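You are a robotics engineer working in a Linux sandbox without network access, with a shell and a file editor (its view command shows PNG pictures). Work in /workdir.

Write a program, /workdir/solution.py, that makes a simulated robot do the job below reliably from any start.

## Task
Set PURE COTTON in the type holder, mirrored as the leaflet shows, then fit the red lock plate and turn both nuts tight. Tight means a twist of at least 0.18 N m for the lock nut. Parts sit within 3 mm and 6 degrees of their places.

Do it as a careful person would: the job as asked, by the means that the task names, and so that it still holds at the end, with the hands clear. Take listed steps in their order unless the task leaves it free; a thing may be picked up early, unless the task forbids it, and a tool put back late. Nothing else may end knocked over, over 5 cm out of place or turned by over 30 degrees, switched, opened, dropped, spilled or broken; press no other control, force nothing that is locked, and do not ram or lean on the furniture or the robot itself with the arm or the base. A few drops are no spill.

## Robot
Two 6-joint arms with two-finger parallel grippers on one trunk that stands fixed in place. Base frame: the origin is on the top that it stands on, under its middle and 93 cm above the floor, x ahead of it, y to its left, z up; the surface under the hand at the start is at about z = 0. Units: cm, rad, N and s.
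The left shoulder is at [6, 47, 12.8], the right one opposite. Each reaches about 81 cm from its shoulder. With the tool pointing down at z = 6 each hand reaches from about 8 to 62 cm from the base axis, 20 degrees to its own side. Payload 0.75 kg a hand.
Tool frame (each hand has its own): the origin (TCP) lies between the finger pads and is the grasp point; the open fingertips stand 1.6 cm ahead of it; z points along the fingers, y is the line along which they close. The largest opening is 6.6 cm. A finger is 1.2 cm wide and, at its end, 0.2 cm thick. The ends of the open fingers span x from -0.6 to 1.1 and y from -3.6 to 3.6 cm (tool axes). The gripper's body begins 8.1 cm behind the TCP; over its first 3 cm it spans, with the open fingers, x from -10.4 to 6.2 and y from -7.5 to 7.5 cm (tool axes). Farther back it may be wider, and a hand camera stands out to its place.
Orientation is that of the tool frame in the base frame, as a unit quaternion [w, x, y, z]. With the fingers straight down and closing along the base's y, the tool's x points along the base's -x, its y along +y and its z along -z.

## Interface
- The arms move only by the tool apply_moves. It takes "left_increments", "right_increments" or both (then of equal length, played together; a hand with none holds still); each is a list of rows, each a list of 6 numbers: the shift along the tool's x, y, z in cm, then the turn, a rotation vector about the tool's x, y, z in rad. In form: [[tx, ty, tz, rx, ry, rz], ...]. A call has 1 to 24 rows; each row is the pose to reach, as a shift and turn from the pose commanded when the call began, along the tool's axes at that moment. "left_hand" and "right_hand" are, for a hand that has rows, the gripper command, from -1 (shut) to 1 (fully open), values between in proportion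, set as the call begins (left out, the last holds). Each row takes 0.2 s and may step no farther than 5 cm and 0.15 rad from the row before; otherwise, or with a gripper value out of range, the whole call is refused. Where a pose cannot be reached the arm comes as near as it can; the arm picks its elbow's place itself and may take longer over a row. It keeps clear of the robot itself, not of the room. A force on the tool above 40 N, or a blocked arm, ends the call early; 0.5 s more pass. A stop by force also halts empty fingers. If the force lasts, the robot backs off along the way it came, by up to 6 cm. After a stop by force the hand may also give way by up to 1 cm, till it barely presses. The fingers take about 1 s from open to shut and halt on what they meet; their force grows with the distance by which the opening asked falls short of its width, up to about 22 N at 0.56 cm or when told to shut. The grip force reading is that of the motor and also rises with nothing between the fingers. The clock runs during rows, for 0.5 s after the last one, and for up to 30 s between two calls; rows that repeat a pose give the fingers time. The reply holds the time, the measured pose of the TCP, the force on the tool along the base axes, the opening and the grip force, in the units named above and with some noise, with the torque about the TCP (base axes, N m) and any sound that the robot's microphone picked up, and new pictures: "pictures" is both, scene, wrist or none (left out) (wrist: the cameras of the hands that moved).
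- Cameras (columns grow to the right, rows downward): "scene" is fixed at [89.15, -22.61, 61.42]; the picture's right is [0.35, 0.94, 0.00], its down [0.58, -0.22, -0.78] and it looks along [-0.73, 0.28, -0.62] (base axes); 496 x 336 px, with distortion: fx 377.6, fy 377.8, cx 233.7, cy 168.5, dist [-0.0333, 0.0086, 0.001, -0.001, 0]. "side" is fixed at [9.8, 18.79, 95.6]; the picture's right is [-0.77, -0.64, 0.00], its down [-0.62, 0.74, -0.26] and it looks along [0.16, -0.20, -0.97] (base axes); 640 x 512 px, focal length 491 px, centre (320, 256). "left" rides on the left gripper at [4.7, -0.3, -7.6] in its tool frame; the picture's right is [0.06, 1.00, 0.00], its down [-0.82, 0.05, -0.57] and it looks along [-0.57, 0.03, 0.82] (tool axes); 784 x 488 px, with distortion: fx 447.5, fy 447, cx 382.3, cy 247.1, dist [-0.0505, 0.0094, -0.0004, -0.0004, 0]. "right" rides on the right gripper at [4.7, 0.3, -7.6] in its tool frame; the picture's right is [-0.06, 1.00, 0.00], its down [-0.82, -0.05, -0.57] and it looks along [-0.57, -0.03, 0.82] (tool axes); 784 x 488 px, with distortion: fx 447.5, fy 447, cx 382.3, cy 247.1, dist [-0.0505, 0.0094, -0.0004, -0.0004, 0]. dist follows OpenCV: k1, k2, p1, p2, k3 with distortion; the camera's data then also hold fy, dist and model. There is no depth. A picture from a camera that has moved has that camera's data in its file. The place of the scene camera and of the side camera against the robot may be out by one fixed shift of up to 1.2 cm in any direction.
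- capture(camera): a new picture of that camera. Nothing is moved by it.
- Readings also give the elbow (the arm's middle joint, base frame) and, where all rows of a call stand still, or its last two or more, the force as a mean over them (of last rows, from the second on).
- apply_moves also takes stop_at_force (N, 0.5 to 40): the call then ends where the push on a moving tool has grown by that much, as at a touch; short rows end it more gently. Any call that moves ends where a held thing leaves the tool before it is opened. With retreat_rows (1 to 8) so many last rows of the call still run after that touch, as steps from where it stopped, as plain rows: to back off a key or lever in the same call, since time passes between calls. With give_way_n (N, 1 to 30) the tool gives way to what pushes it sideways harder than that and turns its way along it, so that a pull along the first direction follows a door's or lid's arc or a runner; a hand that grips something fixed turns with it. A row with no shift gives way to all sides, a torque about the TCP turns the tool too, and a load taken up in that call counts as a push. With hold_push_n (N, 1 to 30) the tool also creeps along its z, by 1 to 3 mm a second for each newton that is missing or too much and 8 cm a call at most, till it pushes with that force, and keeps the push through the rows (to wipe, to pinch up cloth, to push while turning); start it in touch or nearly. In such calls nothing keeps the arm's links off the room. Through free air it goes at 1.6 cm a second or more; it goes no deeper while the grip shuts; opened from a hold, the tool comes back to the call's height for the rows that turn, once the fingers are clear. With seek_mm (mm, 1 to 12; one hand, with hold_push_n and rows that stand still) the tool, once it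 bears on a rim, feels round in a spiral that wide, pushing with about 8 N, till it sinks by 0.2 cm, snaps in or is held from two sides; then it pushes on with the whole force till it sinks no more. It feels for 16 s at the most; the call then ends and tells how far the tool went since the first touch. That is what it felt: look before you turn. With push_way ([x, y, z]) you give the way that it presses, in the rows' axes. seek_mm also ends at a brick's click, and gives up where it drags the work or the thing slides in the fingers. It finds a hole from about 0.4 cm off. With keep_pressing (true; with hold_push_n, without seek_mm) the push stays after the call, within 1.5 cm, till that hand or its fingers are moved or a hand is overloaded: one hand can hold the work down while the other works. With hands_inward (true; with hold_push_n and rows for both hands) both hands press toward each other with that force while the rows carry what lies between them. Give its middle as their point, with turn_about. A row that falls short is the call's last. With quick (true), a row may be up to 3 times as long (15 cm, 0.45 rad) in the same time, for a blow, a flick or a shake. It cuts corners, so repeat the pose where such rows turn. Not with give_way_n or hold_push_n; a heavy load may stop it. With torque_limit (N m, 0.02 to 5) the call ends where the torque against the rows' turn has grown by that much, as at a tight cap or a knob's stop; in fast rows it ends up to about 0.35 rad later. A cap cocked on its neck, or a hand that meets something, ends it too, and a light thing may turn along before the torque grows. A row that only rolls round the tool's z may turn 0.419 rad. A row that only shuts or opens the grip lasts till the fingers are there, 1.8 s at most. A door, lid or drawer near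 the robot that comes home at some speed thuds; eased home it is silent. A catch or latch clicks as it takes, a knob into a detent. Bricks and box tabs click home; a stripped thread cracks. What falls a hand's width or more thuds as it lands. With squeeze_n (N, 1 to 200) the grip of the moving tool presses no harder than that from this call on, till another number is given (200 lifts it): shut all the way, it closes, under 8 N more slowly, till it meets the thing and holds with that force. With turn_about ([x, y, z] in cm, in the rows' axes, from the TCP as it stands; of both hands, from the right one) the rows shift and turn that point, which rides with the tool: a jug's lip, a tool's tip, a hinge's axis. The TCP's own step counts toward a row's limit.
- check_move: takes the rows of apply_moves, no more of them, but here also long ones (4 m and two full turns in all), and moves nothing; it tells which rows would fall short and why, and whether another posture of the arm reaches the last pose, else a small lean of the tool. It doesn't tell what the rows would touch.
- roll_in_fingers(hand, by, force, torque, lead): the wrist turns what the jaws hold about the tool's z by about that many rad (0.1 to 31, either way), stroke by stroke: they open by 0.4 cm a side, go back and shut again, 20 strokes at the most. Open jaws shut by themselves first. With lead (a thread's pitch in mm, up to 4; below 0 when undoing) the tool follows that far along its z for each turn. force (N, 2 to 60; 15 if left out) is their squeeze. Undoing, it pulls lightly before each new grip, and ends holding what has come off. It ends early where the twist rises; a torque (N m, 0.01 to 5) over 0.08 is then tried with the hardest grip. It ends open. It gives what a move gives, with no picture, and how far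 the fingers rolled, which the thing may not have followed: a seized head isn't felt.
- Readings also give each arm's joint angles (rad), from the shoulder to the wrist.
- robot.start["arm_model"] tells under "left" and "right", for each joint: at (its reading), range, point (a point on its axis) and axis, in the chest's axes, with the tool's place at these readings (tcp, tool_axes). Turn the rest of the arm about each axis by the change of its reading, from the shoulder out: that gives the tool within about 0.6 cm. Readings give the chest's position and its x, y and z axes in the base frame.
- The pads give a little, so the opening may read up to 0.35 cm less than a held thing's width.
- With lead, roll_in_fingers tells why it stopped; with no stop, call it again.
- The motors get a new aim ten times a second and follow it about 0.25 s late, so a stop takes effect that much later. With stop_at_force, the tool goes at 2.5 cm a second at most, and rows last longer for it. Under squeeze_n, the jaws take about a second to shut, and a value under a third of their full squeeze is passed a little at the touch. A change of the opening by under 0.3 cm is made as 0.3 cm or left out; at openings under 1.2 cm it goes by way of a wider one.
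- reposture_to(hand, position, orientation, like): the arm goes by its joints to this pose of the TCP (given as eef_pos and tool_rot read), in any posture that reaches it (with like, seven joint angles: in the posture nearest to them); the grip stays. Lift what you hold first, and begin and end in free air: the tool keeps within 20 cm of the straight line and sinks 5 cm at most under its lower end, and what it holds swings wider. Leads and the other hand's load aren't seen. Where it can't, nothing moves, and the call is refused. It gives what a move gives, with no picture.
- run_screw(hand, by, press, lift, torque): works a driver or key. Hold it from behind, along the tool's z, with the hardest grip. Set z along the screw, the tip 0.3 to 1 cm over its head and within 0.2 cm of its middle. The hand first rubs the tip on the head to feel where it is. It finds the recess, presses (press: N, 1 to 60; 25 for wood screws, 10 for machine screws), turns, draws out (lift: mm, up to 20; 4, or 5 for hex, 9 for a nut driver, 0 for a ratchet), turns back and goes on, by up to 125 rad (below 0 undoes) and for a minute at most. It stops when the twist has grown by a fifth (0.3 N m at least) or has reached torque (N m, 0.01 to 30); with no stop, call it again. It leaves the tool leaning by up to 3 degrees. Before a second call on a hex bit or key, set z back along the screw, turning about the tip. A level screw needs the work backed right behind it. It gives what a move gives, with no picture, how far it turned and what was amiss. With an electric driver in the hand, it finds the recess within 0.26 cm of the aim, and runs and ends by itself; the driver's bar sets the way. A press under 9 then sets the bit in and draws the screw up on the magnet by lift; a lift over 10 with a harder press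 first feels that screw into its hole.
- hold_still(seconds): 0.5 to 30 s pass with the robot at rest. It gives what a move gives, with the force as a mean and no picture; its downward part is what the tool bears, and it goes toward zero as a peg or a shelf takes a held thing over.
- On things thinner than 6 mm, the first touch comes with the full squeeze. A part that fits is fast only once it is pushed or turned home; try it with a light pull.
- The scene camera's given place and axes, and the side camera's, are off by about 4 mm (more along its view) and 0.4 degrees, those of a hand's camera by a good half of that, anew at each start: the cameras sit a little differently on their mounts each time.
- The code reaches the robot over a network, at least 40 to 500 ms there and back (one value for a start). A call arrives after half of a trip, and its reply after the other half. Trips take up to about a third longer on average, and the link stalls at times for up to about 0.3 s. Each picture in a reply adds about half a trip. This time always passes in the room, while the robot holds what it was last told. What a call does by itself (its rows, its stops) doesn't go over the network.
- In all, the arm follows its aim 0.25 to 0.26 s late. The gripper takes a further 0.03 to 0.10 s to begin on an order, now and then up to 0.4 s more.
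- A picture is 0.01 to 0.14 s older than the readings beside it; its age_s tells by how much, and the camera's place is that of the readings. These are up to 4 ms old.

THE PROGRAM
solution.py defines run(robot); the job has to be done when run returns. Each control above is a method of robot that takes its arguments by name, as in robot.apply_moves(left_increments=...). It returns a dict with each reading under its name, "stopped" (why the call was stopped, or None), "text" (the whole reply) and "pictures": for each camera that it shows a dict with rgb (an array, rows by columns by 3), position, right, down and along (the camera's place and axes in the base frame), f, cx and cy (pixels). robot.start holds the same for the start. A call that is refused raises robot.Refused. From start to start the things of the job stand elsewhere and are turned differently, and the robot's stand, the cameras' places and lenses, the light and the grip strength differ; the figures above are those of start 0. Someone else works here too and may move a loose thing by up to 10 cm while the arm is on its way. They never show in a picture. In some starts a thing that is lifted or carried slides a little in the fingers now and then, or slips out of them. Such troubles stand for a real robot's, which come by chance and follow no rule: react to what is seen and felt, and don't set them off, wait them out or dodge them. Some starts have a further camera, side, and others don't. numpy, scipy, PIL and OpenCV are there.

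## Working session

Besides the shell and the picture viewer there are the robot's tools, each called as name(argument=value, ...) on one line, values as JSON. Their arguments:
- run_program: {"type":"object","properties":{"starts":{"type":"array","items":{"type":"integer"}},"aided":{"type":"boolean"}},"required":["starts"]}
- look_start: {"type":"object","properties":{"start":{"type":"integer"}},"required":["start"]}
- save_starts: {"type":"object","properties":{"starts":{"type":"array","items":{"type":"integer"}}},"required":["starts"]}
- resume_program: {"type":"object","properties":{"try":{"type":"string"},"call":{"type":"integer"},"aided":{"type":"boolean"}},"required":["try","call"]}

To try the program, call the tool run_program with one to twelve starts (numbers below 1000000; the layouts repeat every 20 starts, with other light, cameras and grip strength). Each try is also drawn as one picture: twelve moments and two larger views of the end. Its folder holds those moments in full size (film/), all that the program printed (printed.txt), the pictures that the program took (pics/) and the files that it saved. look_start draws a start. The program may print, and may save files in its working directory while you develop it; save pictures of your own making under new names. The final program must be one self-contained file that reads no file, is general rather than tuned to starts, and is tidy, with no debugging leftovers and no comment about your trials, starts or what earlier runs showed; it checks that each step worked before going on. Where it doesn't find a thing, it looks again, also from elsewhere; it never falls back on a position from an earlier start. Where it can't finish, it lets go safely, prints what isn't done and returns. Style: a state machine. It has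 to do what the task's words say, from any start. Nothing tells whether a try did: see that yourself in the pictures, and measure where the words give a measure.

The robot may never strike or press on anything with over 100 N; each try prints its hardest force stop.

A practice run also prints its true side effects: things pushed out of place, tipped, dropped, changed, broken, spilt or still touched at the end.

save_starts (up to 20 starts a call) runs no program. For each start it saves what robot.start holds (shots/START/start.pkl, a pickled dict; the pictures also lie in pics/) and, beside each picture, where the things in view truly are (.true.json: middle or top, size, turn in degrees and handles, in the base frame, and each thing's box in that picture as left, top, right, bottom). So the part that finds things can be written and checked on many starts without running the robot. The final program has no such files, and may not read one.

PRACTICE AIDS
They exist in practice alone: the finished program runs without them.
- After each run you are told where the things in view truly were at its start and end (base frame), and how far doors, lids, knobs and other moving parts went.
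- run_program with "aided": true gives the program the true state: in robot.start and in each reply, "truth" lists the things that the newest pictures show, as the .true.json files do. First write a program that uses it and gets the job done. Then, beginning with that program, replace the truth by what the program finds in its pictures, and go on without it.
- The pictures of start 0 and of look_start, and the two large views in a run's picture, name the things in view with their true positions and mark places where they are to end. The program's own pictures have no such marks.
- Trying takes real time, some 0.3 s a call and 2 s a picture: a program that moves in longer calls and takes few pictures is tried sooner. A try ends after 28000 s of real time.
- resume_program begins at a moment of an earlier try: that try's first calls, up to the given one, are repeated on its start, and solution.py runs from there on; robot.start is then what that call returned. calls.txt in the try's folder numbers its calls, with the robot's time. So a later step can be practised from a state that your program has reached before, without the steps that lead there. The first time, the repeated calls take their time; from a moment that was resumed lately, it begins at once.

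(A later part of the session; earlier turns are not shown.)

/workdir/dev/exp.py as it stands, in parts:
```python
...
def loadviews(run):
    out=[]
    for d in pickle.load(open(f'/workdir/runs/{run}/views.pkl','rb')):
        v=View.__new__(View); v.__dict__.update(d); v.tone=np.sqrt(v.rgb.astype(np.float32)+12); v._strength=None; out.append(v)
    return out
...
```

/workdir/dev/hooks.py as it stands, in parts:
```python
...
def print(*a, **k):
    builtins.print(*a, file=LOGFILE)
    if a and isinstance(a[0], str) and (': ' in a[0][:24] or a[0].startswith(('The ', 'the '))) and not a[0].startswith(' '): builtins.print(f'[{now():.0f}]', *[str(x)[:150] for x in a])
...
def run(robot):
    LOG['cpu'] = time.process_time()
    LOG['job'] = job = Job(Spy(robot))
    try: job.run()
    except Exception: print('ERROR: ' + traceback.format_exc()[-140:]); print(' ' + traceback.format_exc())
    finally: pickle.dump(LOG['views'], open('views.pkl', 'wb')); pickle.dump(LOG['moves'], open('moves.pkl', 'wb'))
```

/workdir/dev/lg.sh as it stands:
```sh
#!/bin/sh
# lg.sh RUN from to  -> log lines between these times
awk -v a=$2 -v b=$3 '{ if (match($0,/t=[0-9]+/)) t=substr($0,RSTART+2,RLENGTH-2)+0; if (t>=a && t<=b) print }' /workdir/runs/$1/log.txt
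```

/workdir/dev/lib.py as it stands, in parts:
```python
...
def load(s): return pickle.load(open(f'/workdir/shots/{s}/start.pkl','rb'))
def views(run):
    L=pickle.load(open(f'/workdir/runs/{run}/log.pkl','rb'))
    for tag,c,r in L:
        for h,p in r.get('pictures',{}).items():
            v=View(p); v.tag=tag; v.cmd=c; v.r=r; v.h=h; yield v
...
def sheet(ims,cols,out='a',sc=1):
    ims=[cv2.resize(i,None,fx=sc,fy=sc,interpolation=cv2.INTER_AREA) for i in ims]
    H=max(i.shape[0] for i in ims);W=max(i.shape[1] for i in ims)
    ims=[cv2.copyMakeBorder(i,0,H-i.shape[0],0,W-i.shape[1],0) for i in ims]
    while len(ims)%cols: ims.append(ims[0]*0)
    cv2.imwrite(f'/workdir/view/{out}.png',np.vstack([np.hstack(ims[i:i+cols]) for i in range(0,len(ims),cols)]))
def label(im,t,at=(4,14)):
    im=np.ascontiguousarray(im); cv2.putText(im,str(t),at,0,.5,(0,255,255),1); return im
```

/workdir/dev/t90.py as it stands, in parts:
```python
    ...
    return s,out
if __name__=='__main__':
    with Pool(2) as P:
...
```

run_program(starts=[120,121,122,123,125,126,127,128], aided=true)

```text
start 120: the program ran to its end; ended at 1667 s after 820 calls; force stops 0; side effects: none; picture: runs/049_start120/film.png
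truly, at the start (base frame, cm): type holder middle [26.1, -6.6, 2.7], turned 83.0 degrees; diamond type middle [20.3, 20.9, 1.1], turned 166.0 degrees; letter e type middle [36.6, -12.0, 2.3], turned -56.0 degrees; letter r type middle [51.8, 9.3, 1.1], turned 84.0 degrees; letter u type middle [35.3, -7.8, 2.3], turned 149.0 degrees; letter p type middle [43.5, 14.7, 2.3], turned -13.0 degrees; diamond type middle [34.8, 2.5, 2.3], turned 118.0 degrees; letter n type middle [34.4, 7.8, 2.3], turned -156.0 degrees; letter o type middle [21.1, 13.5, 2.3], turned 174.0 degrees; letter t type middle [46.6, -23.5, 2.3], turned 113.0 degrees; letter t type middle [27.5, 14.6, 2.3], turned 131.0 degrees; letter o type middle [38.7, -25.2, 2.3], turned 28.0 degrees; letter c type middle [17.5, -0.8, 2.3], turned 150.0 degrees; lock plate middle [46.0, 1.1, 1.6], turned 17.0 degrees; lock nut middle [45.2, -8.9, 1.8], turned -105.0 degrees; lock nut middle [32.2, -23.1, 1.8], turned 40.0 degrees
truly, at the end (base frame, cm): type holder middle [25.9, -7.7, 2.7], turned 83.0 degrees; diamond type middle [24.0, -5.1, 3.3], turned 83.0 degrees; letter e type middle [23.1, -12.4, 3.3], turned 83.0 degrees; letter r type middle [23.3, -10.7, 3.3], turned 83.0 degrees; letter u type middle [23.5, -8.8, 3.3], turned 83.0 degrees; letter p type middle [23.7, -7.0, 3.3], turned 83.0 degrees; diamond type middle [22.9, -14.2, 3.3], turned 83.0 degrees; letter n type middle [27.3, -14.8, 3.3], turned -97.0 degrees; letter o type middle [28.2, -7.5, 3.3], turned 83.0 degrees; letter t type middle [27.8, -11.0, 3.3], turned 83.0 degrees; letter t type middle [28.0, -9.4, 3.3], turned 83.0 degrees; letter o type middle [27.6, -12.9, 3.3], turned 83.0 degrees; letter c type middle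 [28.4, -5.6, 3.3], turned 83.0 degrees; lock plate middle [26.6, -1.6, 3.8], turned 83.0 degrees; lock nut middle [45.2, -8.9, 1.8], turned -105.0 degrees; lock nut middle [32.2, -23.1, 1.8], turned 40.0 degrees
[213] set_part: the O slipped out of the left hand
[1112] set_part: the lock plate slipped out of the left hand
[1263] set_part: the lock plate slipped out of the right hand
[1667] Not done: the lock plate is not in its place; the lock nut is not in its place; the lock nut is not in its place.

start 121: the program ran to its end; ended at 1317 s after 712 calls; force stops 0; side effects: none; picture: runs/049_start121/film.png
truly, at the start (base frame, cm): type holder middle [34.0, 0.6, 2.7], turned -90.0 degrees; diamond type middle [46.0, 18.9, 2.3], turned -52.0 degrees; letter e type middle [43.3, -9.3, 2.3], turned -107.0 degrees; letter r type middle [18.5, 4.8, 0.9], turned -109.0 degrees; letter u type middle [49.9, -18.8, 2.3], turned -112.0 degrees; letter p type middle [23.4, 1.7, 2.3], turned 53.0 degrees; diamond type middle [44.0, 13.6, 2.3], turned 39.0 degrees; letter n type middle [51.5, 9.1, 2.3], turned 13.0 degrees; letter o type middle [49.5, -8.1, 2.3], turned -76.0 degrees; letter t type middle [53.6, -2.9, 2.3], turned 85.0 degrees; letter t type middle [35.7, 14.5, 2.3], turned 171.0 degrees; letter o type middle [23.4, -16.4, 2.3], turned 175.0 degrees; letter c type middle [23.3, 13.4, 2.3], turned -160.0 degrees; lock plate middle [44.5, 1.7, 1.6], turned 90.0 degrees; lock nut middle [34.3, -20.7, 1.8], turned 2.0 degrees; lock nut middle [23.8, -6.4, 1.8], turned -126.0 degrees
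truly, at the end (base frame, cm): type holder middle [34.1, 0.8, 2.7], turned -90.0 degrees; diamond type middle [36.4, 7.7, 3.3], turned -90.0 degrees; letter e type middle [36.4, 5.9, 3.3], turned -90.0 degrees; letter r type middle [36.4, 4.2, 3.3], turned -90.0 degrees; letter u type middle [36.4, 2.3, 3.3], turned -90.0 degrees; letter p type middle [36.3, 0.5, 3.3], turned -90.0 degrees; diamond type middle [36.3, -1.5, 3.3], turned 90.0 degrees; letter n type middle [31.9, 7.8, 3.3], turned 90.0 degrees; letter o type middle [31.8, 5.8, 3.3], turned -90.0 degrees; letter t type middle [31.8, 2.3, 3.3], turned -90.0 degrees; letter t type middle [31.9, 3.9, 3.3], turned -90.0 degrees; letter o type middle [31.9, 0.4, 3.3], turned 90.0 degrees; letter c type middle [31.8, -1.6, 3.3], turned -90.0 degrees; lock plate middle [30.8, -9.5, 2.2], turned -94.0 degrees; lock nut middle [34.3, -20.7, 1.8], turned 2.0 degrees; lock nut middle [23.8, -6.4, 1.8], turned -126.0 degrees
[119] set_part: the diamond slipped out of the left hand
[196] set_part: the diamond slipped out of the left hand
[942] set_part: the lock plate slipped out of the right hand
[1317] Not done: the lock plate is not in its place; the lock nut is not in its place; the lock nut is not in its place.

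start 122: the program ran to its end; ended at 1439 s after 631 calls; force stops 0; side effects: none; picture: runs/049_start122/film.png
truly, at the start (base frame, cm): type holder middle [21.8, 0.4, 2.7], turned 98.0 degrees; diamond type middle [38.2, -7.9, 2.3], turned -51.0 degrees; letter e type middle [31.1, -14.8, 2.3], turned 51.0 degrees; letter r type middle [41.2, -2.2, 2.3], turned 49.0 degrees; letter u type middle [24.7, -13.8, 2.3], turned -61.0 degrees; letter p type middle [49.2, -3.9, 2.3], turned 126.0 degrees; diamond type middle [48.5, -17.4, 2.3], turned -128.0 degrees; letter n type middle [45.5, 0.2, 2.3], turned 80.0 degrees; letter o type middle [46.9, 15.2, 2.3], turned 38.0 degrees; letter t type middle [52.1, -9.2, 2.3], turned 162.0 degrees; letter t type middle [34.1, -7.8, 2.3], turned -54.0 degrees; letter o type middle [22.0, -18.1, 2.3], turned 58.0 degrees; letter c type middle [30.7, 18.2, 2.3], turned -70.0 degrees; lock plate middle [36.1, 6.5, 1.6], turned -94.0 degrees; lock nut middle [39.8, 19.2, 1.8], turned 119.0 degrees; lock nut middle [49.4, 21.2, 1.8], turned 128.0 degrees
truly, at the end (base frame, cm): type holder middle [21.9, 0.1, 2.7], turned 98.0 degrees; diamond type middle [20.6, -7.0, 3.3], turned -82.0 degrees; letter e type middle [20.3, -5.2, 3.3], turned 98.0 degrees; letter r type middle [20.1, -3.5, 3.3], turned 98.0 degrees; letter u type middle [19.8, -1.6, 3.3], turned 98.0 degrees; letter p type middle [19.2, 0.5, 3.6], turned 98.0 degrees; diamond type middle [48.5, -17.4, 2.3], turned -128.0 degrees; letter n type middle [25.0, -6.4, 3.3], turned 98.0 degrees; letter o type middle [24.8, -4.5, 3.3], turned -82.0 degrees; letter t type middle [24.3, -1.0, 3.3], turned 98.0 degrees; letter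 t type middle [24.5, -2.6, 3.3], turned 98.0 degrees; letter o type middle [24.0, 0.9, 3.3], turned 98.0 degrees; letter c type middle [23.8, 2.8, 3.3], turned 98.0 degrees; lock plate middle [36.1, 6.5, 1.6], turned -94.0 degrees; lock nut middle [39.8, 19.2, 1.8], turned 119.0 degrees; lock nut middle [49.4, 21.2, 1.8], turned 128.0 degrees
[328] set_part: the R slipped out of the right hand
[769] set_part: the P slipped out of the left hand
[1439] Not done: the P is not in its place; the diamond is not in its place; the lock plate is not in its place; the lock nut is not in its place; the lock n

start 123: the program ran to its end; ended at 1802 s after 763 calls; force stops 0; side effects: none; picture: runs/049_start123/film.png
truly, at the start (base frame, cm): type holder middle [32.8, 5.9, 2.7], turned -176.0 degrees; diamond type middle [42.1, -8.1, 2.3], turned -175.0 degrees; letter e type middle [37.8, -2.1, 2.3], turned 109.0 degrees; letter r type middle [46.7, 1.0, 2.3], turned -140.0 degrees; letter u type middle [50.7, -15.7, 2.3], turned 120.0 degrees; letter p type middle [35.5, -13.7, 2.3], turned -105.0 degrees; diamond type middle [43.9, -18.7, 2.3], turned -26.0 degrees; letter n type middle [28.8, -22.3, 2.3], turned -68.0 degrees; letter o type middle [22.9, 17.5, 2.3], turned 115.0 degrees; letter t type middle [18.5, -20.8, 0.8], turned -177.0 degrees; letter t type middle [18.4, 24.3, 1.1], turned -111.0 degrees; letter o type middle [51.3, 4.1, 2.3], turned -103.0 degrees; letter c type middle [30.8, -10.8, 2.3], turned 162.0 degrees; lock plate middle [50.4, 11.6, 1.6], turned -99.0 degrees; lock nut middle [48.0, -9.7, 1.8], turned 46.0 degrees; lock nut middle [20.1, 6.6, 1.1], turned -137.0 degrees
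truly, at the end (base frame, cm): type holder middle [34.7, 12.6, 2.7], turned 150.0 degrees; diamond type middle [31.6, 11.7, 3.3], turned 150.0 degrees; letter e type middle [37.9, 8.0, 3.3], turned 150.0 degrees; letter r type middle [36.4, 9.0, 3.3], turned 150.0 degrees; letter u type middle [34.8, 9.9, 3.3], turned 150.0 degrees; letter p type middle [33.2, 10.8, 3.3], turned 150.0 degrees; diamond type middle [39.4, 7.1, 3.3], turned -30.0 degrees; letter n type middle [41.8, 11.0, 3.3], turned -30.0 degrees; letter o type middle [40.1, 12.0, 3.3], turned 150.0 degrees; letter t type middle [38.5, 12.9, 3.3], turned 150.0 degrees; letter t type middle [37.0, 13.7, 3.3], turned 150.0 degrees; letter o type middle [35.4, 14.7, 3.3], turned 150.0 degrees; letter c type middle [33.8, 15.7, 3.3], turned 150.0 degrees; lock plate middle [30.1, 16.1, 3.9], turned 150.0 degrees; lock nut middle [48.0, -9.7, 1.8], turned 46.0 degrees; lock nut middle [20.0, 6.6, 1.1], turned -137.0 degrees
[135] set_part: the diamond slipped out of the right hand
[395] set_part: the place of the U is out of reach
[980] set_part: the lock plate slipped out of the left hand
[1124] check_holder: the holder is not where it was
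[1802] Not done: the lock plate is not in its place; the lock nut is not in its place; the lock nut is not in its place.

start 125: the program ran to its end; ended at 1400 s after 676 calls; force stops 0; side effects: none; picture: runs/049_start125/film.png
truly, at the start (base frame, cm): type holder middle [29.0, -4.4, 2.7], turned -90.0 degrees; diamond type middle [42.3, 17.7, 2.3], turned -155.0 degrees; letter e type middle [48.5, -11.3, 2.3], turned 129.0 degrees; letter r type middle [31.7, 9.6, 2.3], turned -21.0 degrees; letter u type middle [25.8, -21.8, 2.3], turned -22.0 degrees; letter p type middle [47.7, 10.0, 2.3], turned 25.0 degrees; diamond type middle [38.3, -13.4, 2.3], turned 162.0 degrees; letter n type middle [16.5, -24.9, 2.3], turned -161.0 degrees; letter o type middle [13.9, 5.6, 1.0], turned 149.0 degrees; letter t type middle [18.1, -15.6, 2.3], turned -175.0 degrees; letter t type middle [18.4, 0.0, 2.3], turned -38.0 degrees; letter o type middle [22.8, 13.7, 2.3], turned -78.0 degrees; letter c type middle [41.1, 11.4, 2.3], turned 107.0 degrees; lock plate middle [40.1, 1.4, 1.6], turned -95.0 degrees; lock nut middle [32.4, 14.1, 1.8], turned 43.0 degrees; lock nut middle [47.3, -2.7, 1.8], turned 178.0 degrees
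truly, at the end (base frame, cm): type holder middle [29.0, -4.2, 2.7], turned -90.0 degrees; diamond type middle [31.2, -6.5, 3.3], turned -90.0 degrees; letter e type middle [31.3, 0.8, 3.3], turned -90.0 degrees; letter r type middle [31.3, -0.9, 3.3], turned -90.0 degrees; letter u type middle [31.2, -2.8, 3.3], turned -90.0 degrees; letter p type middle [31.2, -4.6, 3.3], turned -90.0 degrees; diamond type middle [31.3, 2.7, 3.3], turned 90.0 degrees; letter n type middle [26.8, 2.8, 3.3], turned -90.0 degrees; letter o type middle [26.7, -5.0, 3.6], turned 93.0 degrees; letter t type middle [26.8, -2.8, 3.3], turned -90.0 degrees; letter t type middle [26.7, -1.1, 3.3], turned -90.0 degrees; letter o type middle [26.7, 0.8, 3.3], turned -90.0 degrees; letter c type middle [41.1, 11.4, 2.3], turned 107.0 degrees; lock plate middle [40.1, 1.4, 1.6], turned -95.0 degrees; lock nut middle [32.4, 14.1, 1.8], turned 43.0 degrees; lock nut middle [47.3, -2.7, 1.8], turned 178.0 degrees
[251] set_part: the O slipped out of the right hand
[804] set_part: the O slipped out of the left hand
[986] go_down: the fingers do not get down to the part
[1400] Not done: the O is not in its place; the C is not in its place; the lock plate is not in its place; the lock nut is not in its place; the lock nut is

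start 126: the program ran to its end; ended at 1062 s after 565 calls; force stops 0; side effects: none; picture: runs/049_start126/film.png
truly, at the start (base frame, cm): type holder middle [39.1, -6.1, 2.7], turned -96.0 degrees; diamond type middle [23.8, -0.7, 2.3], turned 30.0 degrees; letter e type middle [52.3, -16.7, 2.3], turned -24.0 degrees; letter r type middle [29.0, 19.2, 2.3], turned 39.0 degrees; letter u type middle [23.1, -21.8, 2.3], turned -14.0 degrees; letter p type middle [55.9, -5.9, 0.9], turned 72.0 degrees; diamond type middle [47.7, -11.4, 2.3], turned 97.0 degrees; letter n type middle [18.3, -17.0, 1.1], turned -70.0 degrees; letter o type middle [42.3, 9.9, 2.3], turned -62.0 degrees; letter t type middle [30.6, -10.9, 2.3], turned -31.0 degrees; letter t type middle [33.4, 14.3, 2.3], turned 66.0 degrees; letter o type middle [49.1, -6.2, 2.3], turned 123.0 degrees; letter c type middle [26.1, 5.8, 2.3], turned 113.0 degrees; lock plate middle [50.9, 10.3, 1.6], turned 177.0 degrees; lock nut middle [43.9, 20.6, 1.8], turned 98.0 degrees; lock nut middle [48.6, 19.3, 1.8], turned -154.0 degrees
truly, at the end (base frame, cm): type holder middle [39.2, -5.8, 2.7], turned -96.0 degrees; diamond type middle [42.2, 0.8, 3.3], turned 83.0 degrees; letter e type middle [42.0, -1.0, 3.3], turned -96.0 degrees; letter r type middle [29.0, 19.2, 2.3], turned 39.0 degrees; letter u type middle [23.1, -21.8, 2.3], turned -14.0 degrees; letter p type middle [27.1, 1.0, 2.3], turned 149.0 degrees; diamond type middle [47.7, -11.4, 2.3], turned 97.0 degrees; letter n type middle [37.7, 1.4, 3.3], turned -97.0 degrees; letter o type middle [36.6, -6.5, 3.6], turned -96.0 degrees; letter t type middle [37.2, -2.4, 3.3], turned -97.0 degrees;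 letter t type middle [37.1, -4.2, 3.3], turned -96.0 degrees; letter o type middle [37.5, -0.6, 3.3], turned 83.0 degrees; letter c type middle [26.1, 5.8, 2.3], turned 113.0 degrees; lock plate middle [50.9, 10.3, 1.6], turned 177.0 degrees; lock nut middle [43.9, 20.6, 1.8], turned 98.0 degrees; lock nut middle [48.6, 19.3, 1.8], turned -154.0 degrees
[504] set_part: the O slipped out of the left hand
[1062] Not done: the R is not in its place; the U is not in its place; the P is not in its place; the diamond is not in its place; the O is not in its place;

start 127: the program ran to its end; ended at 1631 s after 782 calls; force stops 0; side effects: none; picture: runs/049_start127/film.png
truly, at the start (base frame, cm): type holder middle [29.0, -4.4, 2.7], turned -90.0 degrees; diamond type middle [18.1, 0.7, 2.3], turned 166.0 degrees; letter e type middle [30.3, -30.0, 0.8], turned -83.0 degrees; letter r type middle [13.6, 17.1, 0.9], turned 83.0 degrees; letter u type middle [41.0, -19.4, 2.3], turned 55.0 degrees; letter p type middle [19.9, 16.3, 2.3], turned 117.0 degrees; diamond type middle [35.0, -16.7, 2.3], turned 113.0 degrees; letter n type middle [20.6, -15.7, 2.3], turned -108.0 degrees; letter o type middle [40.2, -13.9, 2.3], turned 57.0 degrees; letter t type middle [39.9, -27.3, 2.3], turned 23.0 degrees; letter t type middle [47.9, 12.3, 2.3], turned 34.0 degrees; letter o type middle [18.8, 11.2, 2.3], turned 68.0 degrees; letter c type middle [39.3, 15.1, 2.3], turned -36.0 degrees; lock plate middle [27.8, 12.2, 1.6], turned -175.0 degrees; lock nut middle [37.6, -7.8, 1.8], turned -172.0 degrees; lock nut middle [47.2, -3.4, 1.8], turned -30.0 degrees
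truly, at the end (base frame, cm): type holder middle [29.0, -4.0, 2.7], turned -90.0 degrees; diamond type middle [31.3, -6.3, 3.3], turned -90.0 degrees; letter e type middle [31.3, 1.0, 3.3], turned -90.0 degrees; letter r type middle [31.3, -0.7, 3.3], turned -90.0 degrees; letter u type middle [31.3, -2.6, 3.3], turned -90.0 degrees; letter p type middle [31.3, -4.4, 3.3], turned -90.0 degrees; diamond type middle [31.3, 2.8, 3.3], turned 90.0 degrees; letter n type middle [26.8, 2.9, 3.3], turned -90.0 degrees; letter o type middle [26.8, -4.5, 3.3], turned 90.0 degrees; letter t type middle [26.8, -2.6, 3.3], turned -90.0 degrees; letter t type middle [26.8, -0.9, 3.3], turned -90.0 degrees; letter o type middle [26.8, 0.9, 3.3], turned 90.0 degrees; letter c type middle [26.8, -6.4, 3.3], turned -90.0 degrees; lock plate middle [28.4, -14.3, 2.2], turned -87.0 degrees; lock nut middle [37.6, -7.8, 1.8], turned -172.0 degrees; lock nut middle [47.2, -3.4, 1.8], turned -30.0 degrees
[126] set_part: the diamond slipped out of the left hand
[320] set_part: the N slipped out of the right hand
[697] pick: the C slipped out of the left hand
[1027] pick: the E slipped out of the right hand
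[1390] set_part: the lock plate slipped out of the right hand
[1631] Not done: the lock plate is not in its place; the lock nut is not in its place; the lock nut is not in its place.

start 128: the program ran to its end; ended at 1882 s after 989 calls; force stops 0; side effects: none; picture: runs/049_start128/film.png
truly, at the start (base frame, cm): type holder middle [29.0, -4.4, 2.7], turned -90.0 degrees; diamond type middle [36.9, -14.7, 2.3], turned -7.0 degrees; letter e type middle [48.2, -12.2, 2.3], turned 42.0 degrees; letter r type middle [18.3, -1.3, 2.3], turned -72.0 degrees; letter u type middle [13.2, -11.8, 1.1], turned 77.0 degrees; letter p type middle [47.1, -6.4, 2.3], turned 63.0 degrees; diamond type middle [13.3, -23.6, 1.1], turned -119.0 degrees; letter n type middle [21.9, -21.6, 2.3], turned 129.0 degrees; letter o type middle [24.7, 11.2, 2.3], turned 47.0 degrees; letter t type middle [43.1, -20.3, 2.3], turned 56.0 degrees; letter t type middle [40.5, 17.1, 2.3], turned -101.0 degrees; letter o type middle [28.8, -30.1, 1.1], turned 148.0 degrees; letter c type middle [13.4, -4.8, 0.9], turned -176.0 degrees; lock plate middle [43.0, 2.1, 1.6], turned -54.0 degrees; lock nut middle [20.3, -11.8, 1.8], turned 159.0 degrees; lock nut middle [30.7, -23.3, 1.8], turned 95.0 degrees
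truly, at the end (base frame, cm): type holder middle [29.3, -2.4, 2.7], turned -91.0 degrees; diamond type middle [31.6, 4.4, 3.3], turned -91.0 degrees; letter e type middle [31.6, 2.6, 3.3], turned -91.0 degrees; letter r type middle [31.6, 0.9, 3.3], turned -91.0 degrees; letter u type middle [31.6, -1.0, 3.3], turned -91.0 degrees; letter p type middle [31.6, -2.8, 3.3], turned -91.0 degrees; diamond type middle [31.6, -4.7, 3.3], turned -91.0 degrees; letter n type middle [27.2, 4.6, 3.3], turned 89.0 degrees; letter o type middle [27.1, 2.6, 3.3], turned 89.0 degrees; letter t type middle [27.1, -0.9, 3.3], turned -91.0 degrees; letter t type middle [27.1, 0.7, 3.3], turned -91.0 degrees; letter o type middle [27.1, -2.8, 3.3], turned 89.0 degrees; letter c type middle [27.1, -4.8, 3.3], turned -91.0 degrees; lock plate middle [39.2, -3.8, 1.6], turned -56.0 degrees; lock nut middle [20.3, -11.8, 1.8], turned 159.0 degrees; lock nut middle [30.7, -23.3, 1.8], turned 95.0 degrees
[190] set_part: the T slipped out of the left hand
[310] set_part: the diamond slipped out of the right hand
[407] slide_in: the diamond has not gone in
[431] slide_in: the diamond has not gone in
[477] set_part: the E slipped out of the right hand
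[598] set_part: the T slipped out of the right hand
[1020] pick: the R slipped out of the left hand
[1656] set_part: the lock plate slipped out of the right hand
[1768] put_aside: the lock plate slipped out of the left hand
[1872] set_part: the lock plate slipped out of the right hand
[1882] Not done: the lock plate is not in its place; the lock nut is not in its place; the lock nut is not in its place.
```

```bash
cd /workdir; for s in 120 121 122 123 125 126 127 128; do echo "=== $s"; awk '/DROP/{print; n=1} /^(begin_survey|inspect|push|put_aside|recover|check_holder|finish|thread_on)/{printf "%s@%s ", $1, substr($2,3)} /identify/{printf "[%s %s] ", $2, $3} /does not sit|^[a-z_]+: /{print "\n   >> " $0}' runs/049_start$s/log.txt | cut -c1-900; echo; done
```

```text
=== 120
begin_survey@30       DROP O [-0.47  0.08  0.  ] 2.1 209.4

   >> set_part: the O slipped out of the left hand
recover@213 begin_survey@219 check_holder@219 inspect@279 [0.87 type@[] begin_survey@289 check_holder@289 inspect@347 [0.86 type@[] put_aside@379 inspect@550 [0.71 type@[36.18] [0.84 type@[36.13] [0.85 type@[36.12] [0.85 type@[36.1] put_aside@623 inspect@719 [0.91 type@[20.34] [0.91 type@[20.33] put_aside@763 inspect@777 [0.81 type@[51.92] [0.81 type@[51.88] put_aside@814 inspect@825 [0.69 type@[33.31] [0.74 type@[33.3] [0.72 type@[33.3] [0.71 type@[33.26] put_aside@879 put_aside@987 check_holder@1075       DROP lock plate [-0.83 -3.87  0.  ] 6.1 1107.5

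   >> set_part: the lock plate slipped out of the left hand
recover@1112 begin_survey@1115 check_holder@1115 inspect@1194 [0.83 lock] put_aside@1225       DROP lock plate [ 0.04 -0.02  0.  ] 3.0 1258.5

   >> set_part: the lock plate slipped out of the right hand
recover@1263 begin_survey@1269 check_holder@1269 inspect@1338 [0.44 lock] [0.79 lock] begin_survey@1363 check_holder@1363 inspect@1440 [0.80 lock] begin_survey@1452 check_holder@1452 inspect@1540 [0.84 lock] begin_survey@1553 check_holder@1553 inspect@1642 [0.84 lock] begin_survey@1654 finish@1654 

=== 121
begin_survey@29       DROP diamond [1.32 2.42 0.  ] 3.2 115.5

   >> set_part: the diamond slipped out of the left hand
recover@119 begin_survey@122       DROP diamond [ 0.25 -0.02  0.  ] 1.7 192.2

   >> set_part: the diamond slipped out of the left hand
recover@196 begin_survey@201 inspect@249 [0.78 type@[36.64] put_aside@476 inspect@607 [0.87 type@[41.27] [0.85 type@[41.11] put_aside@650 inspect@660 [0.93 type@[26.63] put_aside@697 inspect@710 [0.91 type@[19.08] [0.95 type@[19.13] put_aside@744 check_holder@906       DROP lock plate [ 1.6 -2.2  0. ] 5.0 938.8

   >> set_part: the lock plate slipped out of the right hand
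recover@942 begin_survey@946 check_holder@946 begin_survey@1021 check_holder@1021 begin_survey@1102 check_holder@1102 begin_survey@1172 check_holder@1172 begin_survey@1243 check_holder@1243 begin_survey@1310 finish@1310 

=== 122
begin_survey@34       DROP R [ 2.67 -1.14  0.  ] 3.5 323.2

   >> set_part: the R slipped out of the right hand
recover@328 begin_survey@332 check_holder@332 inspect@391 [0.79 type@[19.63] put_aside@425       DROP P [-0.44 -0.35  0.  ] 1.4 764.6

   >> set_part: the P slipped out of the left hand
recover@769 begin_survey@775 check_holder@775 inspect@861 [0.72 type@[19.07] [0.76 type@[19.06] begin_survey@892 check_holder@892 inspect@995 [0.90 type@[19.07] begin_survey@1007 check_holder@1007 inspect@1098 [0.87 type@[19.05] begin_survey@1110 check_holder@1110 inspect@1187 [0.74 type@[19.08] begin_survey@1210 check_holder@1210 inspect@1289 [0.72 type@[19.12] [0.80 type@[19.14] begin_survey@1311 check_holder@1311 inspect@1401 [0.62 type@[19.1] begin_survey@1433 finish@1433 

=== 123
begin_survey@34       DROP diamond [ 0.6  -1.69  0.  ] 3.2 130.8

   >> set_part: the diamond slipped out of the right hand
recover@135 begin_survey@139 inspect@196 [0.48 type@[37.25] [0.54 type@[37.78] [0.92 type@[37.86] 
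   >> set_part: the place of the U is out of reach
recover@395 inspect@612 [0.79 lock] inspect@623 [0.95 type@[] put_aside@664 inspect@723 [0.95 type@[18.16] [0.96 type@[18.15] put_aside@773 check_holder@932       DROP lock plate [0.46 0.94 0.  ] 4.1 975.5

   >> set_part: the lock plate slipped out of the left hand
recover@980 begin_survey@986 check_holder@986 inspect@1054 [0.81 lock] push@1087 check_holder@1118 check_holder:@e 
   >> check_holder: the holder is not where it was
recover@1124 check_holder@1156 inspect@1165 inspect@1174 inspect@1191 [0.80 lock] begin_survey@1215 check_holder@1215 inspect@1310 [0.79 lock] begin_survey@1342 check_holder@1342 inspect@1411 [0.75 lock] begin_survey@1439 check_holder@1439 inspect@1524 [0.87 lock] begin_survey@1559 check_holder@1559 inspect@1638 [0.89 lock] begin_survey@1670 check_holder@1670 inspect@1775 [0.86 lock] begin_survey@1792 finish@1792 

=== 125
begin_survey@31       DROP O [0.39 0.08 0.  ] 1.7 246.8

   >> set_part: the O slipped out of the right hand
recover@251 begin_survey@256 check_holder@256 inspect@330 [0.70 type@[26.21] [0.69 type@[26.21] [0.64 type@[26.22] [0.63 type@[26.19] put_aside@626 inspect@677 inspect@686 [0.96 type@[13.41] put_aside@716 inspect@727 [0.86 type@[20.64] [0.90 type@[20.63] put_aside@763       DROP O [1.58 0.19 0.  ] 4.0 799.9

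   >> set_part: the O slipped out of the left hand
recover@804 begin_survey@809 check_holder@809 inspect@866 [0.85 type@[26.25] begin_survey@880 check_holder@880 inspect@955 [0.81 type@[26.3] 
   >> go_down: the fingers do not get down to the part
recover@986 inspect@991 [0.62 type@[26.39] [0.86 type@[26.29] begin_survey@1012 check_holder@1012 inspect@1096 [0.79 type@[26.36] begin_survey@1114 check_holder@1114 inspect@1193 [0.61 type@[26.4] [0.87 type@[26.32] begin_survey@1221 check_holder@1221 inspect@1286 [0.82 type@[26.34] begin_survey@1296 check_holder@1296 inspect@1379 [0.82 type@[26.29] begin_survey@1390 finish@1390 

=== 126
begin_survey@26 inspect@158 [0.85 type@[55.82] [0.87 type@[55.82] [0.80 type@[55.84] [0.77 type@[55.82] put_aside@227 inspect@240 [0.79 type@[27.65] [0.85 type@[27.66] put_aside@274 inspect@288 [0.89 type@[] [0.89 type@[] put_aside@325       DROP O [-0.23  0.57  0.  ] 1.5 499.9

   >> set_part: the O slipped out of the left hand
recover@504 begin_survey@509 check_holder@509 inspect@558 [0.88 type@[36.54] begin_survey@568 check_holder@568 inspect@626 [0.80 type@[36.55] begin_survey@641 check_holder@641 inspect@711 [0.85 type@[36.62] begin_survey@724 check_holder@724 inspect@787 [0.83 type@[36.55] begin_survey@797 check_holder@797 inspect@864 [0.86 type@[36.54] begin_survey@875 check_holder@875 inspect@943 [0.87 type@[36.45] begin_survey@958 check_holder@958 inspect@1044 [0.88 type@[36.55] begin_survey@1054 finish@1054 

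=== 127
begin_survey@33       DROP diamond [ 0.16 -0.19  0.  ] 2.0 121.8

   >> set_part: the diamond slipped out of the left hand
recover@126 begin_survey@132 inspect@193 [0.91 type@[31.52] put_aside@226       DROP N [-0.03 -0.09  0.  ] 1.6 315.1

   >> set_part: the N slipped out of the right hand
recover@320 begin_survey@326 check_holder@326 inspect@378 [0.76 type@[27.36] [0.88 type@[27.34] put_aside@417 put_aside@662 
   >> pick: the C slipped out of the left hand
recover@697 begin_survey@701 check_holder@701 inspect@857 [0.83 type@[14.06] put_aside@890 inspect@904 [0.64 type@[] [0.92 type@[] put_aside@943 inspect@956 [0.89 type@[21.43] put_aside@986 
   >> pick: the E slipped out of the right hand
recover@1027 begin_survey@1031 check_holder@1031 check_holder@1343       DROP lock plate [ 3.27 -0.31  0.  ] 5.3 1385.1

   >> set_part: the lock plate slipped out of the right hand
recover@1390 begin_survey@1393 check_holder@1393 begin_survey@1472 check_holder@1472 begin_survey@1548 check_holder@1548 begin_survey@1623 finish@1623 

=== 128
begin_survey@30       DROP T [-1.5   0.36  0.  ] 3.7 186.7

   >> set_part: the T slipped out of the left hand
recover@190 begin_survey@196 check_holder@196 inspect@248 [0.80 type@[30.67] put_aside@278 
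   >> set_part: the diamond slipped out of the right hand
recover@310 begin_survey@314 check_holder@314 
   >> slide_in: the diamond has not gone in
recover@407 
   >> slide_in: the diamond has not gone in
recover@431 
   >> set_part: the E slipped out of the right hand
recover@477 begin_survey@480 check_holder@480       DROP T [-2.15 -2.27  0.  ] 4.7 594.2

   >> set_part: the T slipped out of the right hand
recover@598 begin_survey@601 check_holder@601 inspect@668 [0.90 type@[20.9] put_aside@696 inspect@754 [0.88 type@[20.67] put_aside@790 inspect@800 [0.92 type@[20.67] put_aside@829 inspect@874 [0.76 type@[47.55] put_aside@903 inspect@914 [0.75 type@[36.99] put_aside@949 
   >> pick: the R slipped out of the left hand
recover@1020 begin_survey@1024 check_holder@1024 inspect@1138 [0.97 type@[] put_aside@1163 inspect@1175 [0.87 type@[13.04] [0.91 type@[13.06] put_aside@1220 inspect@1231 [0.90 type@[20.87] put_aside@1264 inspect@1277 [0.88 type@[] [0.94 type@[] put_aside@1318 inspect@1329 [0.86 type@[19.23] put_aside@1354 inspect@1366 inspect@1444 [0.81 type@[] [0.81 type@[] put_aside@1482 inspect@1497 check_holder@1618       DROP lock plate [ 0.09 -0.32  0.  ] 2.7 1651.8

   >> set_part: the lock plate slipped out of the right hand
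recover@1656 begin_survey@1661 check_holder@1661 inspect@1718 [0.58 lock] [0.87 lock] put_aside@1766 put_aside:@e 
   >> put_aside: the lock plate slipped out of the left hand
recover@1768 begin_survey@1771 check_holder@1771 
   >> set_part: the lock plate slipped out of the right hand
recover@1872 begin_survey@1875 finish@1875 
```

```bash
cd /workdir; cat dev/pp.py; for s in 122 125 126; do echo "=== $s"; grep -n -A14 "^inspect" runs/049_start$s/log.txt | grep -E "inspect|identify|read_block|look #" | tail -14; done; echo; echo == 121; dev/lg.sh 049_start121 946 1030 | grep -vE "nudge|steer" | cut -c1-170 | tail -32
```

```text
from lib import *
# pp.py RUN n n n : the program's own pictures
ims=[label(cv2.imread(glob.glob(f'/workdir/runs/{sys.argv[1]}/pics/{int(n):03d}_*.png')[0]),n) for n in sys.argv[2:]]
sheet(ims,2 if len(ims)<5 else 3,sc=1 if len(ims)<5 else .66)
=== 122
891-      identify 0.72 type@[19.12  0.67  3.93]y8t50
892-      read_block P@[19.05  0.65  3.86]y101t50 [1.7 2.2 2.3] [-0.74 -0.18  0.65] True
893-   look #194 right t=1311
894-      identify 0.80 type@[19.14  0.68  3.92]y7t49
895-      read_block P@[19.06  0.67  3.85]y99t49 [1.7 2.2 2.3] [-0.74 -0.14  0.66] True
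898-   look #195 right t=1319
942:inspect t=1401 cpu=105 left
944-   look #214 left t=1407
945-   look #215 left t=1416
946-      identify 0.62 type@[19.1   0.23  3.88]y10t51
947-      read_block P@[19.1   0.53  3.84]y97t51 [1.7 2.2 2.3] [-0.78 -0.06  0.62] True
948-   look #216 left t=1424
949-   look #217 left t=1428
952-   look #218 left t=1433
=== 125
931-      identify 0.87 type@[26.32 -4.77  3.79]y3t58
932-      read_block O@[26.3  -4.67  3.8 ]y93t32 [2.05 2.2  2.3 ] [-0.53 -0.02  0.84] True
935-   look #195 right t=1231
975:inspect t=1286 cpu=137 left
977-   look #210 left t=1291
978-   look #211 left t=1296
979-      identify 0.82 type@[26.34 -4.87  3.77]y2t58
980-      read_block O@[26.25 -4.87  3.72]y3t32 [2.05 2.2  2.3 ] [-0.54 -0.02  0.84] True
983-   look #212 left t=1305
1028:inspect t=1379 cpu=149 right
1030-   look #232 right t=1385
1031-   look #233 right t=1390
1032-      identify 0.82 type@[26.29 -4.8   3.63]y3t31
1033-      read_block O@[26.37 -4.79  3.69]y93t31 [2.05 2.2  2.3 ] [-0.51 -0.03  0.86] True
=== 126
708-      read_block O@[36.53 -6.91  3.77]y83t48 [2.05 2.2  2.3 ] [-0.74  0.09  0.67] True
711-   look #168 right t=885
754:inspect t=943 cpu=124 left
756-   look #187 left t=948
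757-   look #188 left t=951
758-      identify 0.87 type@[36.45 -6.91  3.86]y83t38
759-      read_block O@[36.46 -6.81  3.87]y83t52 [2.05 2.2  2.3 ] [-0.78  0.1   0.62] True
762-   look #189 left t=958
767-   look #190 left t=964
810:inspect t=1044 cpu=136 right
812-   look #211 right t=1049
813-   look #212 right t=1054
814-      identify 0.88 type@[36.55 -6.89  3.73]y-8t51
815-      read_block type@[36.55 -6.89  3.73]y83t51 [2.05 2.16 2.16] [-0.77  0.09  0.63] True

== 121
   look #142 right t=962
   look #143 right t=965
   look #144 right t=970
   look #145 right t=973
   look #146 right t=977
   look #147 right t=980
   look #148 right t=983
survey t=988 cpu=75 left
   look #149 left t=992
   look #150 left t=994
   look #151 left t=996
   look #152 left t=1005
   look #153 left t=1008
   look #154 left t=1010
   look #155 left t=1013
   look #156 left t=1017
   look #157 left t=1021
   mat [38.  1.] 0.0 parts 8
      ?type@[ 52.62 -27.47   1.07]y0t0
      ?type@[ 55.1  -27.46   1.07]y0t0
      lock nut@[ 35.09 -20.46   1.8 ]y0t0
      ?type@[ 28.79 -26.97   1.07]y0t0
      ?type@[ 48.1  -27.93   1.07]y0t0
      ?type@[ 50.65 -27.84   1.07]y0t0
      lock plate@[31.34 -9.42  1.6 ]y-93t0
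      lock nut@[24.5  -6.15  1.8 ]y0t0
begin_survey t=1021 cpu=79 left
check_holder t=1021 cpu=79 left
   look #158 left t=1026
      holder 0.77 off [ 0.01  0.04  0.06 -0.27  0.13  0.01] at [34.58  1.15] -89.4 true [34.1, 0.8] -90.0
      place diamond 0.70 n95 off [ 0.01 -0.01  0.   -0.02  0.01 -0.86]
      place E 0.82 n117 off [ 0.11 -0.08  0.64 -1.1   1.37 -0.18]
```

```bash
cd /workdir/dev; python3 - <<'EOF'
from lib import *
def P(run,n): return label(cv2.imread(glob.glob(f'/workdir/runs/{run}/pics/{int(n):03d}_*.png')[0]),f'{run} {n}')
print(sorted(glob.glob('/workdir/runs/049_start120/pics/*.png'))[:3])
import subprocess
print(subprocess.run("grep -A3 '^inspect' /workdir/runs/049_start120/log.txt | tail -5; grep -A3 '^inspect' /workdir/runs/049_start123/log.txt | tail -5",shell=True,capture_output=True,text=True).stdout)
sheet([P('049_start122',214),P('049_start125',210),P('049_start126',211),P('049_start121',159)],2)
EOF
```

```text
['/workdir/runs/049_start120/pics/000_left.png', '/workdir/runs/049_start120/pics/000_right.png', '/workdir/runs/049_start120/pics/000_scene.png']
--
inspect t=1642 cpu=187 left
   ?lock plate@[28.12 -1.2   1.57]y0t0
   look #264 left t=1647
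   look #265 left t=1654
--
inspect t=1775 cpu=167 right
   ?lock plate@[30.37 15.98  1.57]y0t0
   look #253 right t=1780
   look #254 left t=1792
Traceback (most recent call last):
  File "<stdin>", line 6, in <module>
  File "<stdin>", line 2, in P
IndexError: list index out of range
```

View /workdir/view/a.png

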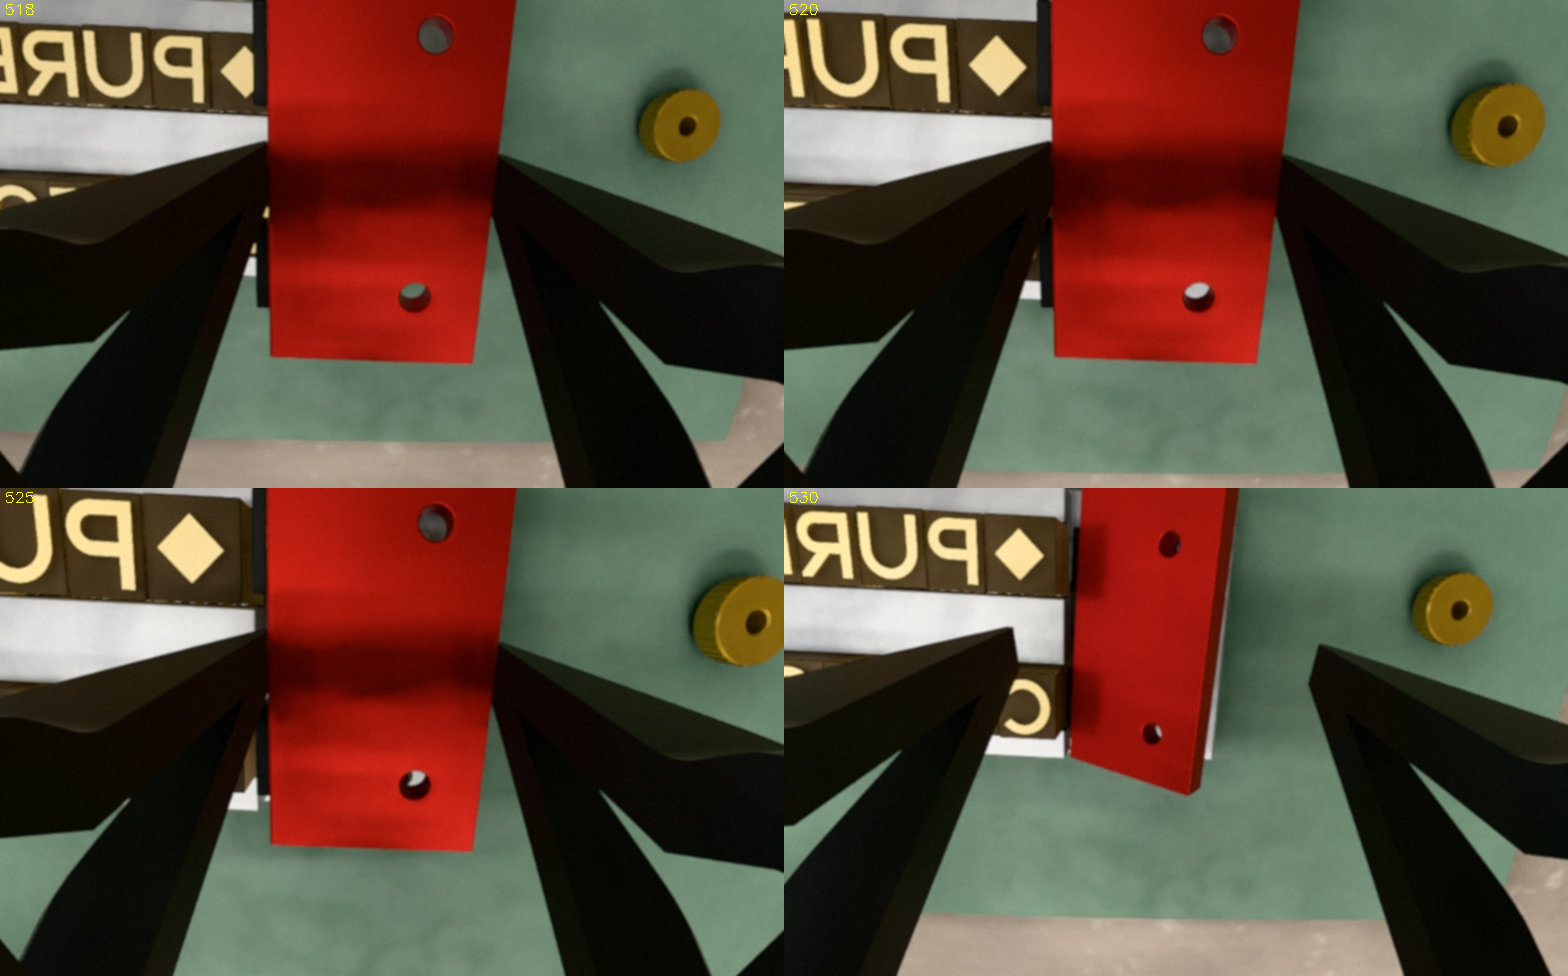

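```bash
cd /workdir/dev; cat > vv.py <<'EOF'
from lib import *
# vv.py run:idx run:idx ... : saved views
C={}
def V(run):
    if run not in C: C[run]=pickle.load(open(glob.glob(f'/workdir/runs/{run}/views.pkl')[0],'rb'))
    return C[run]
def P(a):
    run,n=a.split(':'); run=run.replace('_','_start'); d=V(run)[int(n)]
    return label(cv2.imdecode(d['jpg'],1)[:,:,::-1],a+' '+d['state'])
if __name__=='__main__':
    ims=[P(a) for a in sys.argv[1:]]
    sheet(ims,2 if len(ims)<5 else 3,sc=1 if len(ims)<5 else .66)
EOF
python3 vv.py 049_122:214 049_122:215 049_125:210 049_126:211 049_126:212 049_121:159 049_120:264 049_120:265 049_123:253
```

```text
(no output)
```

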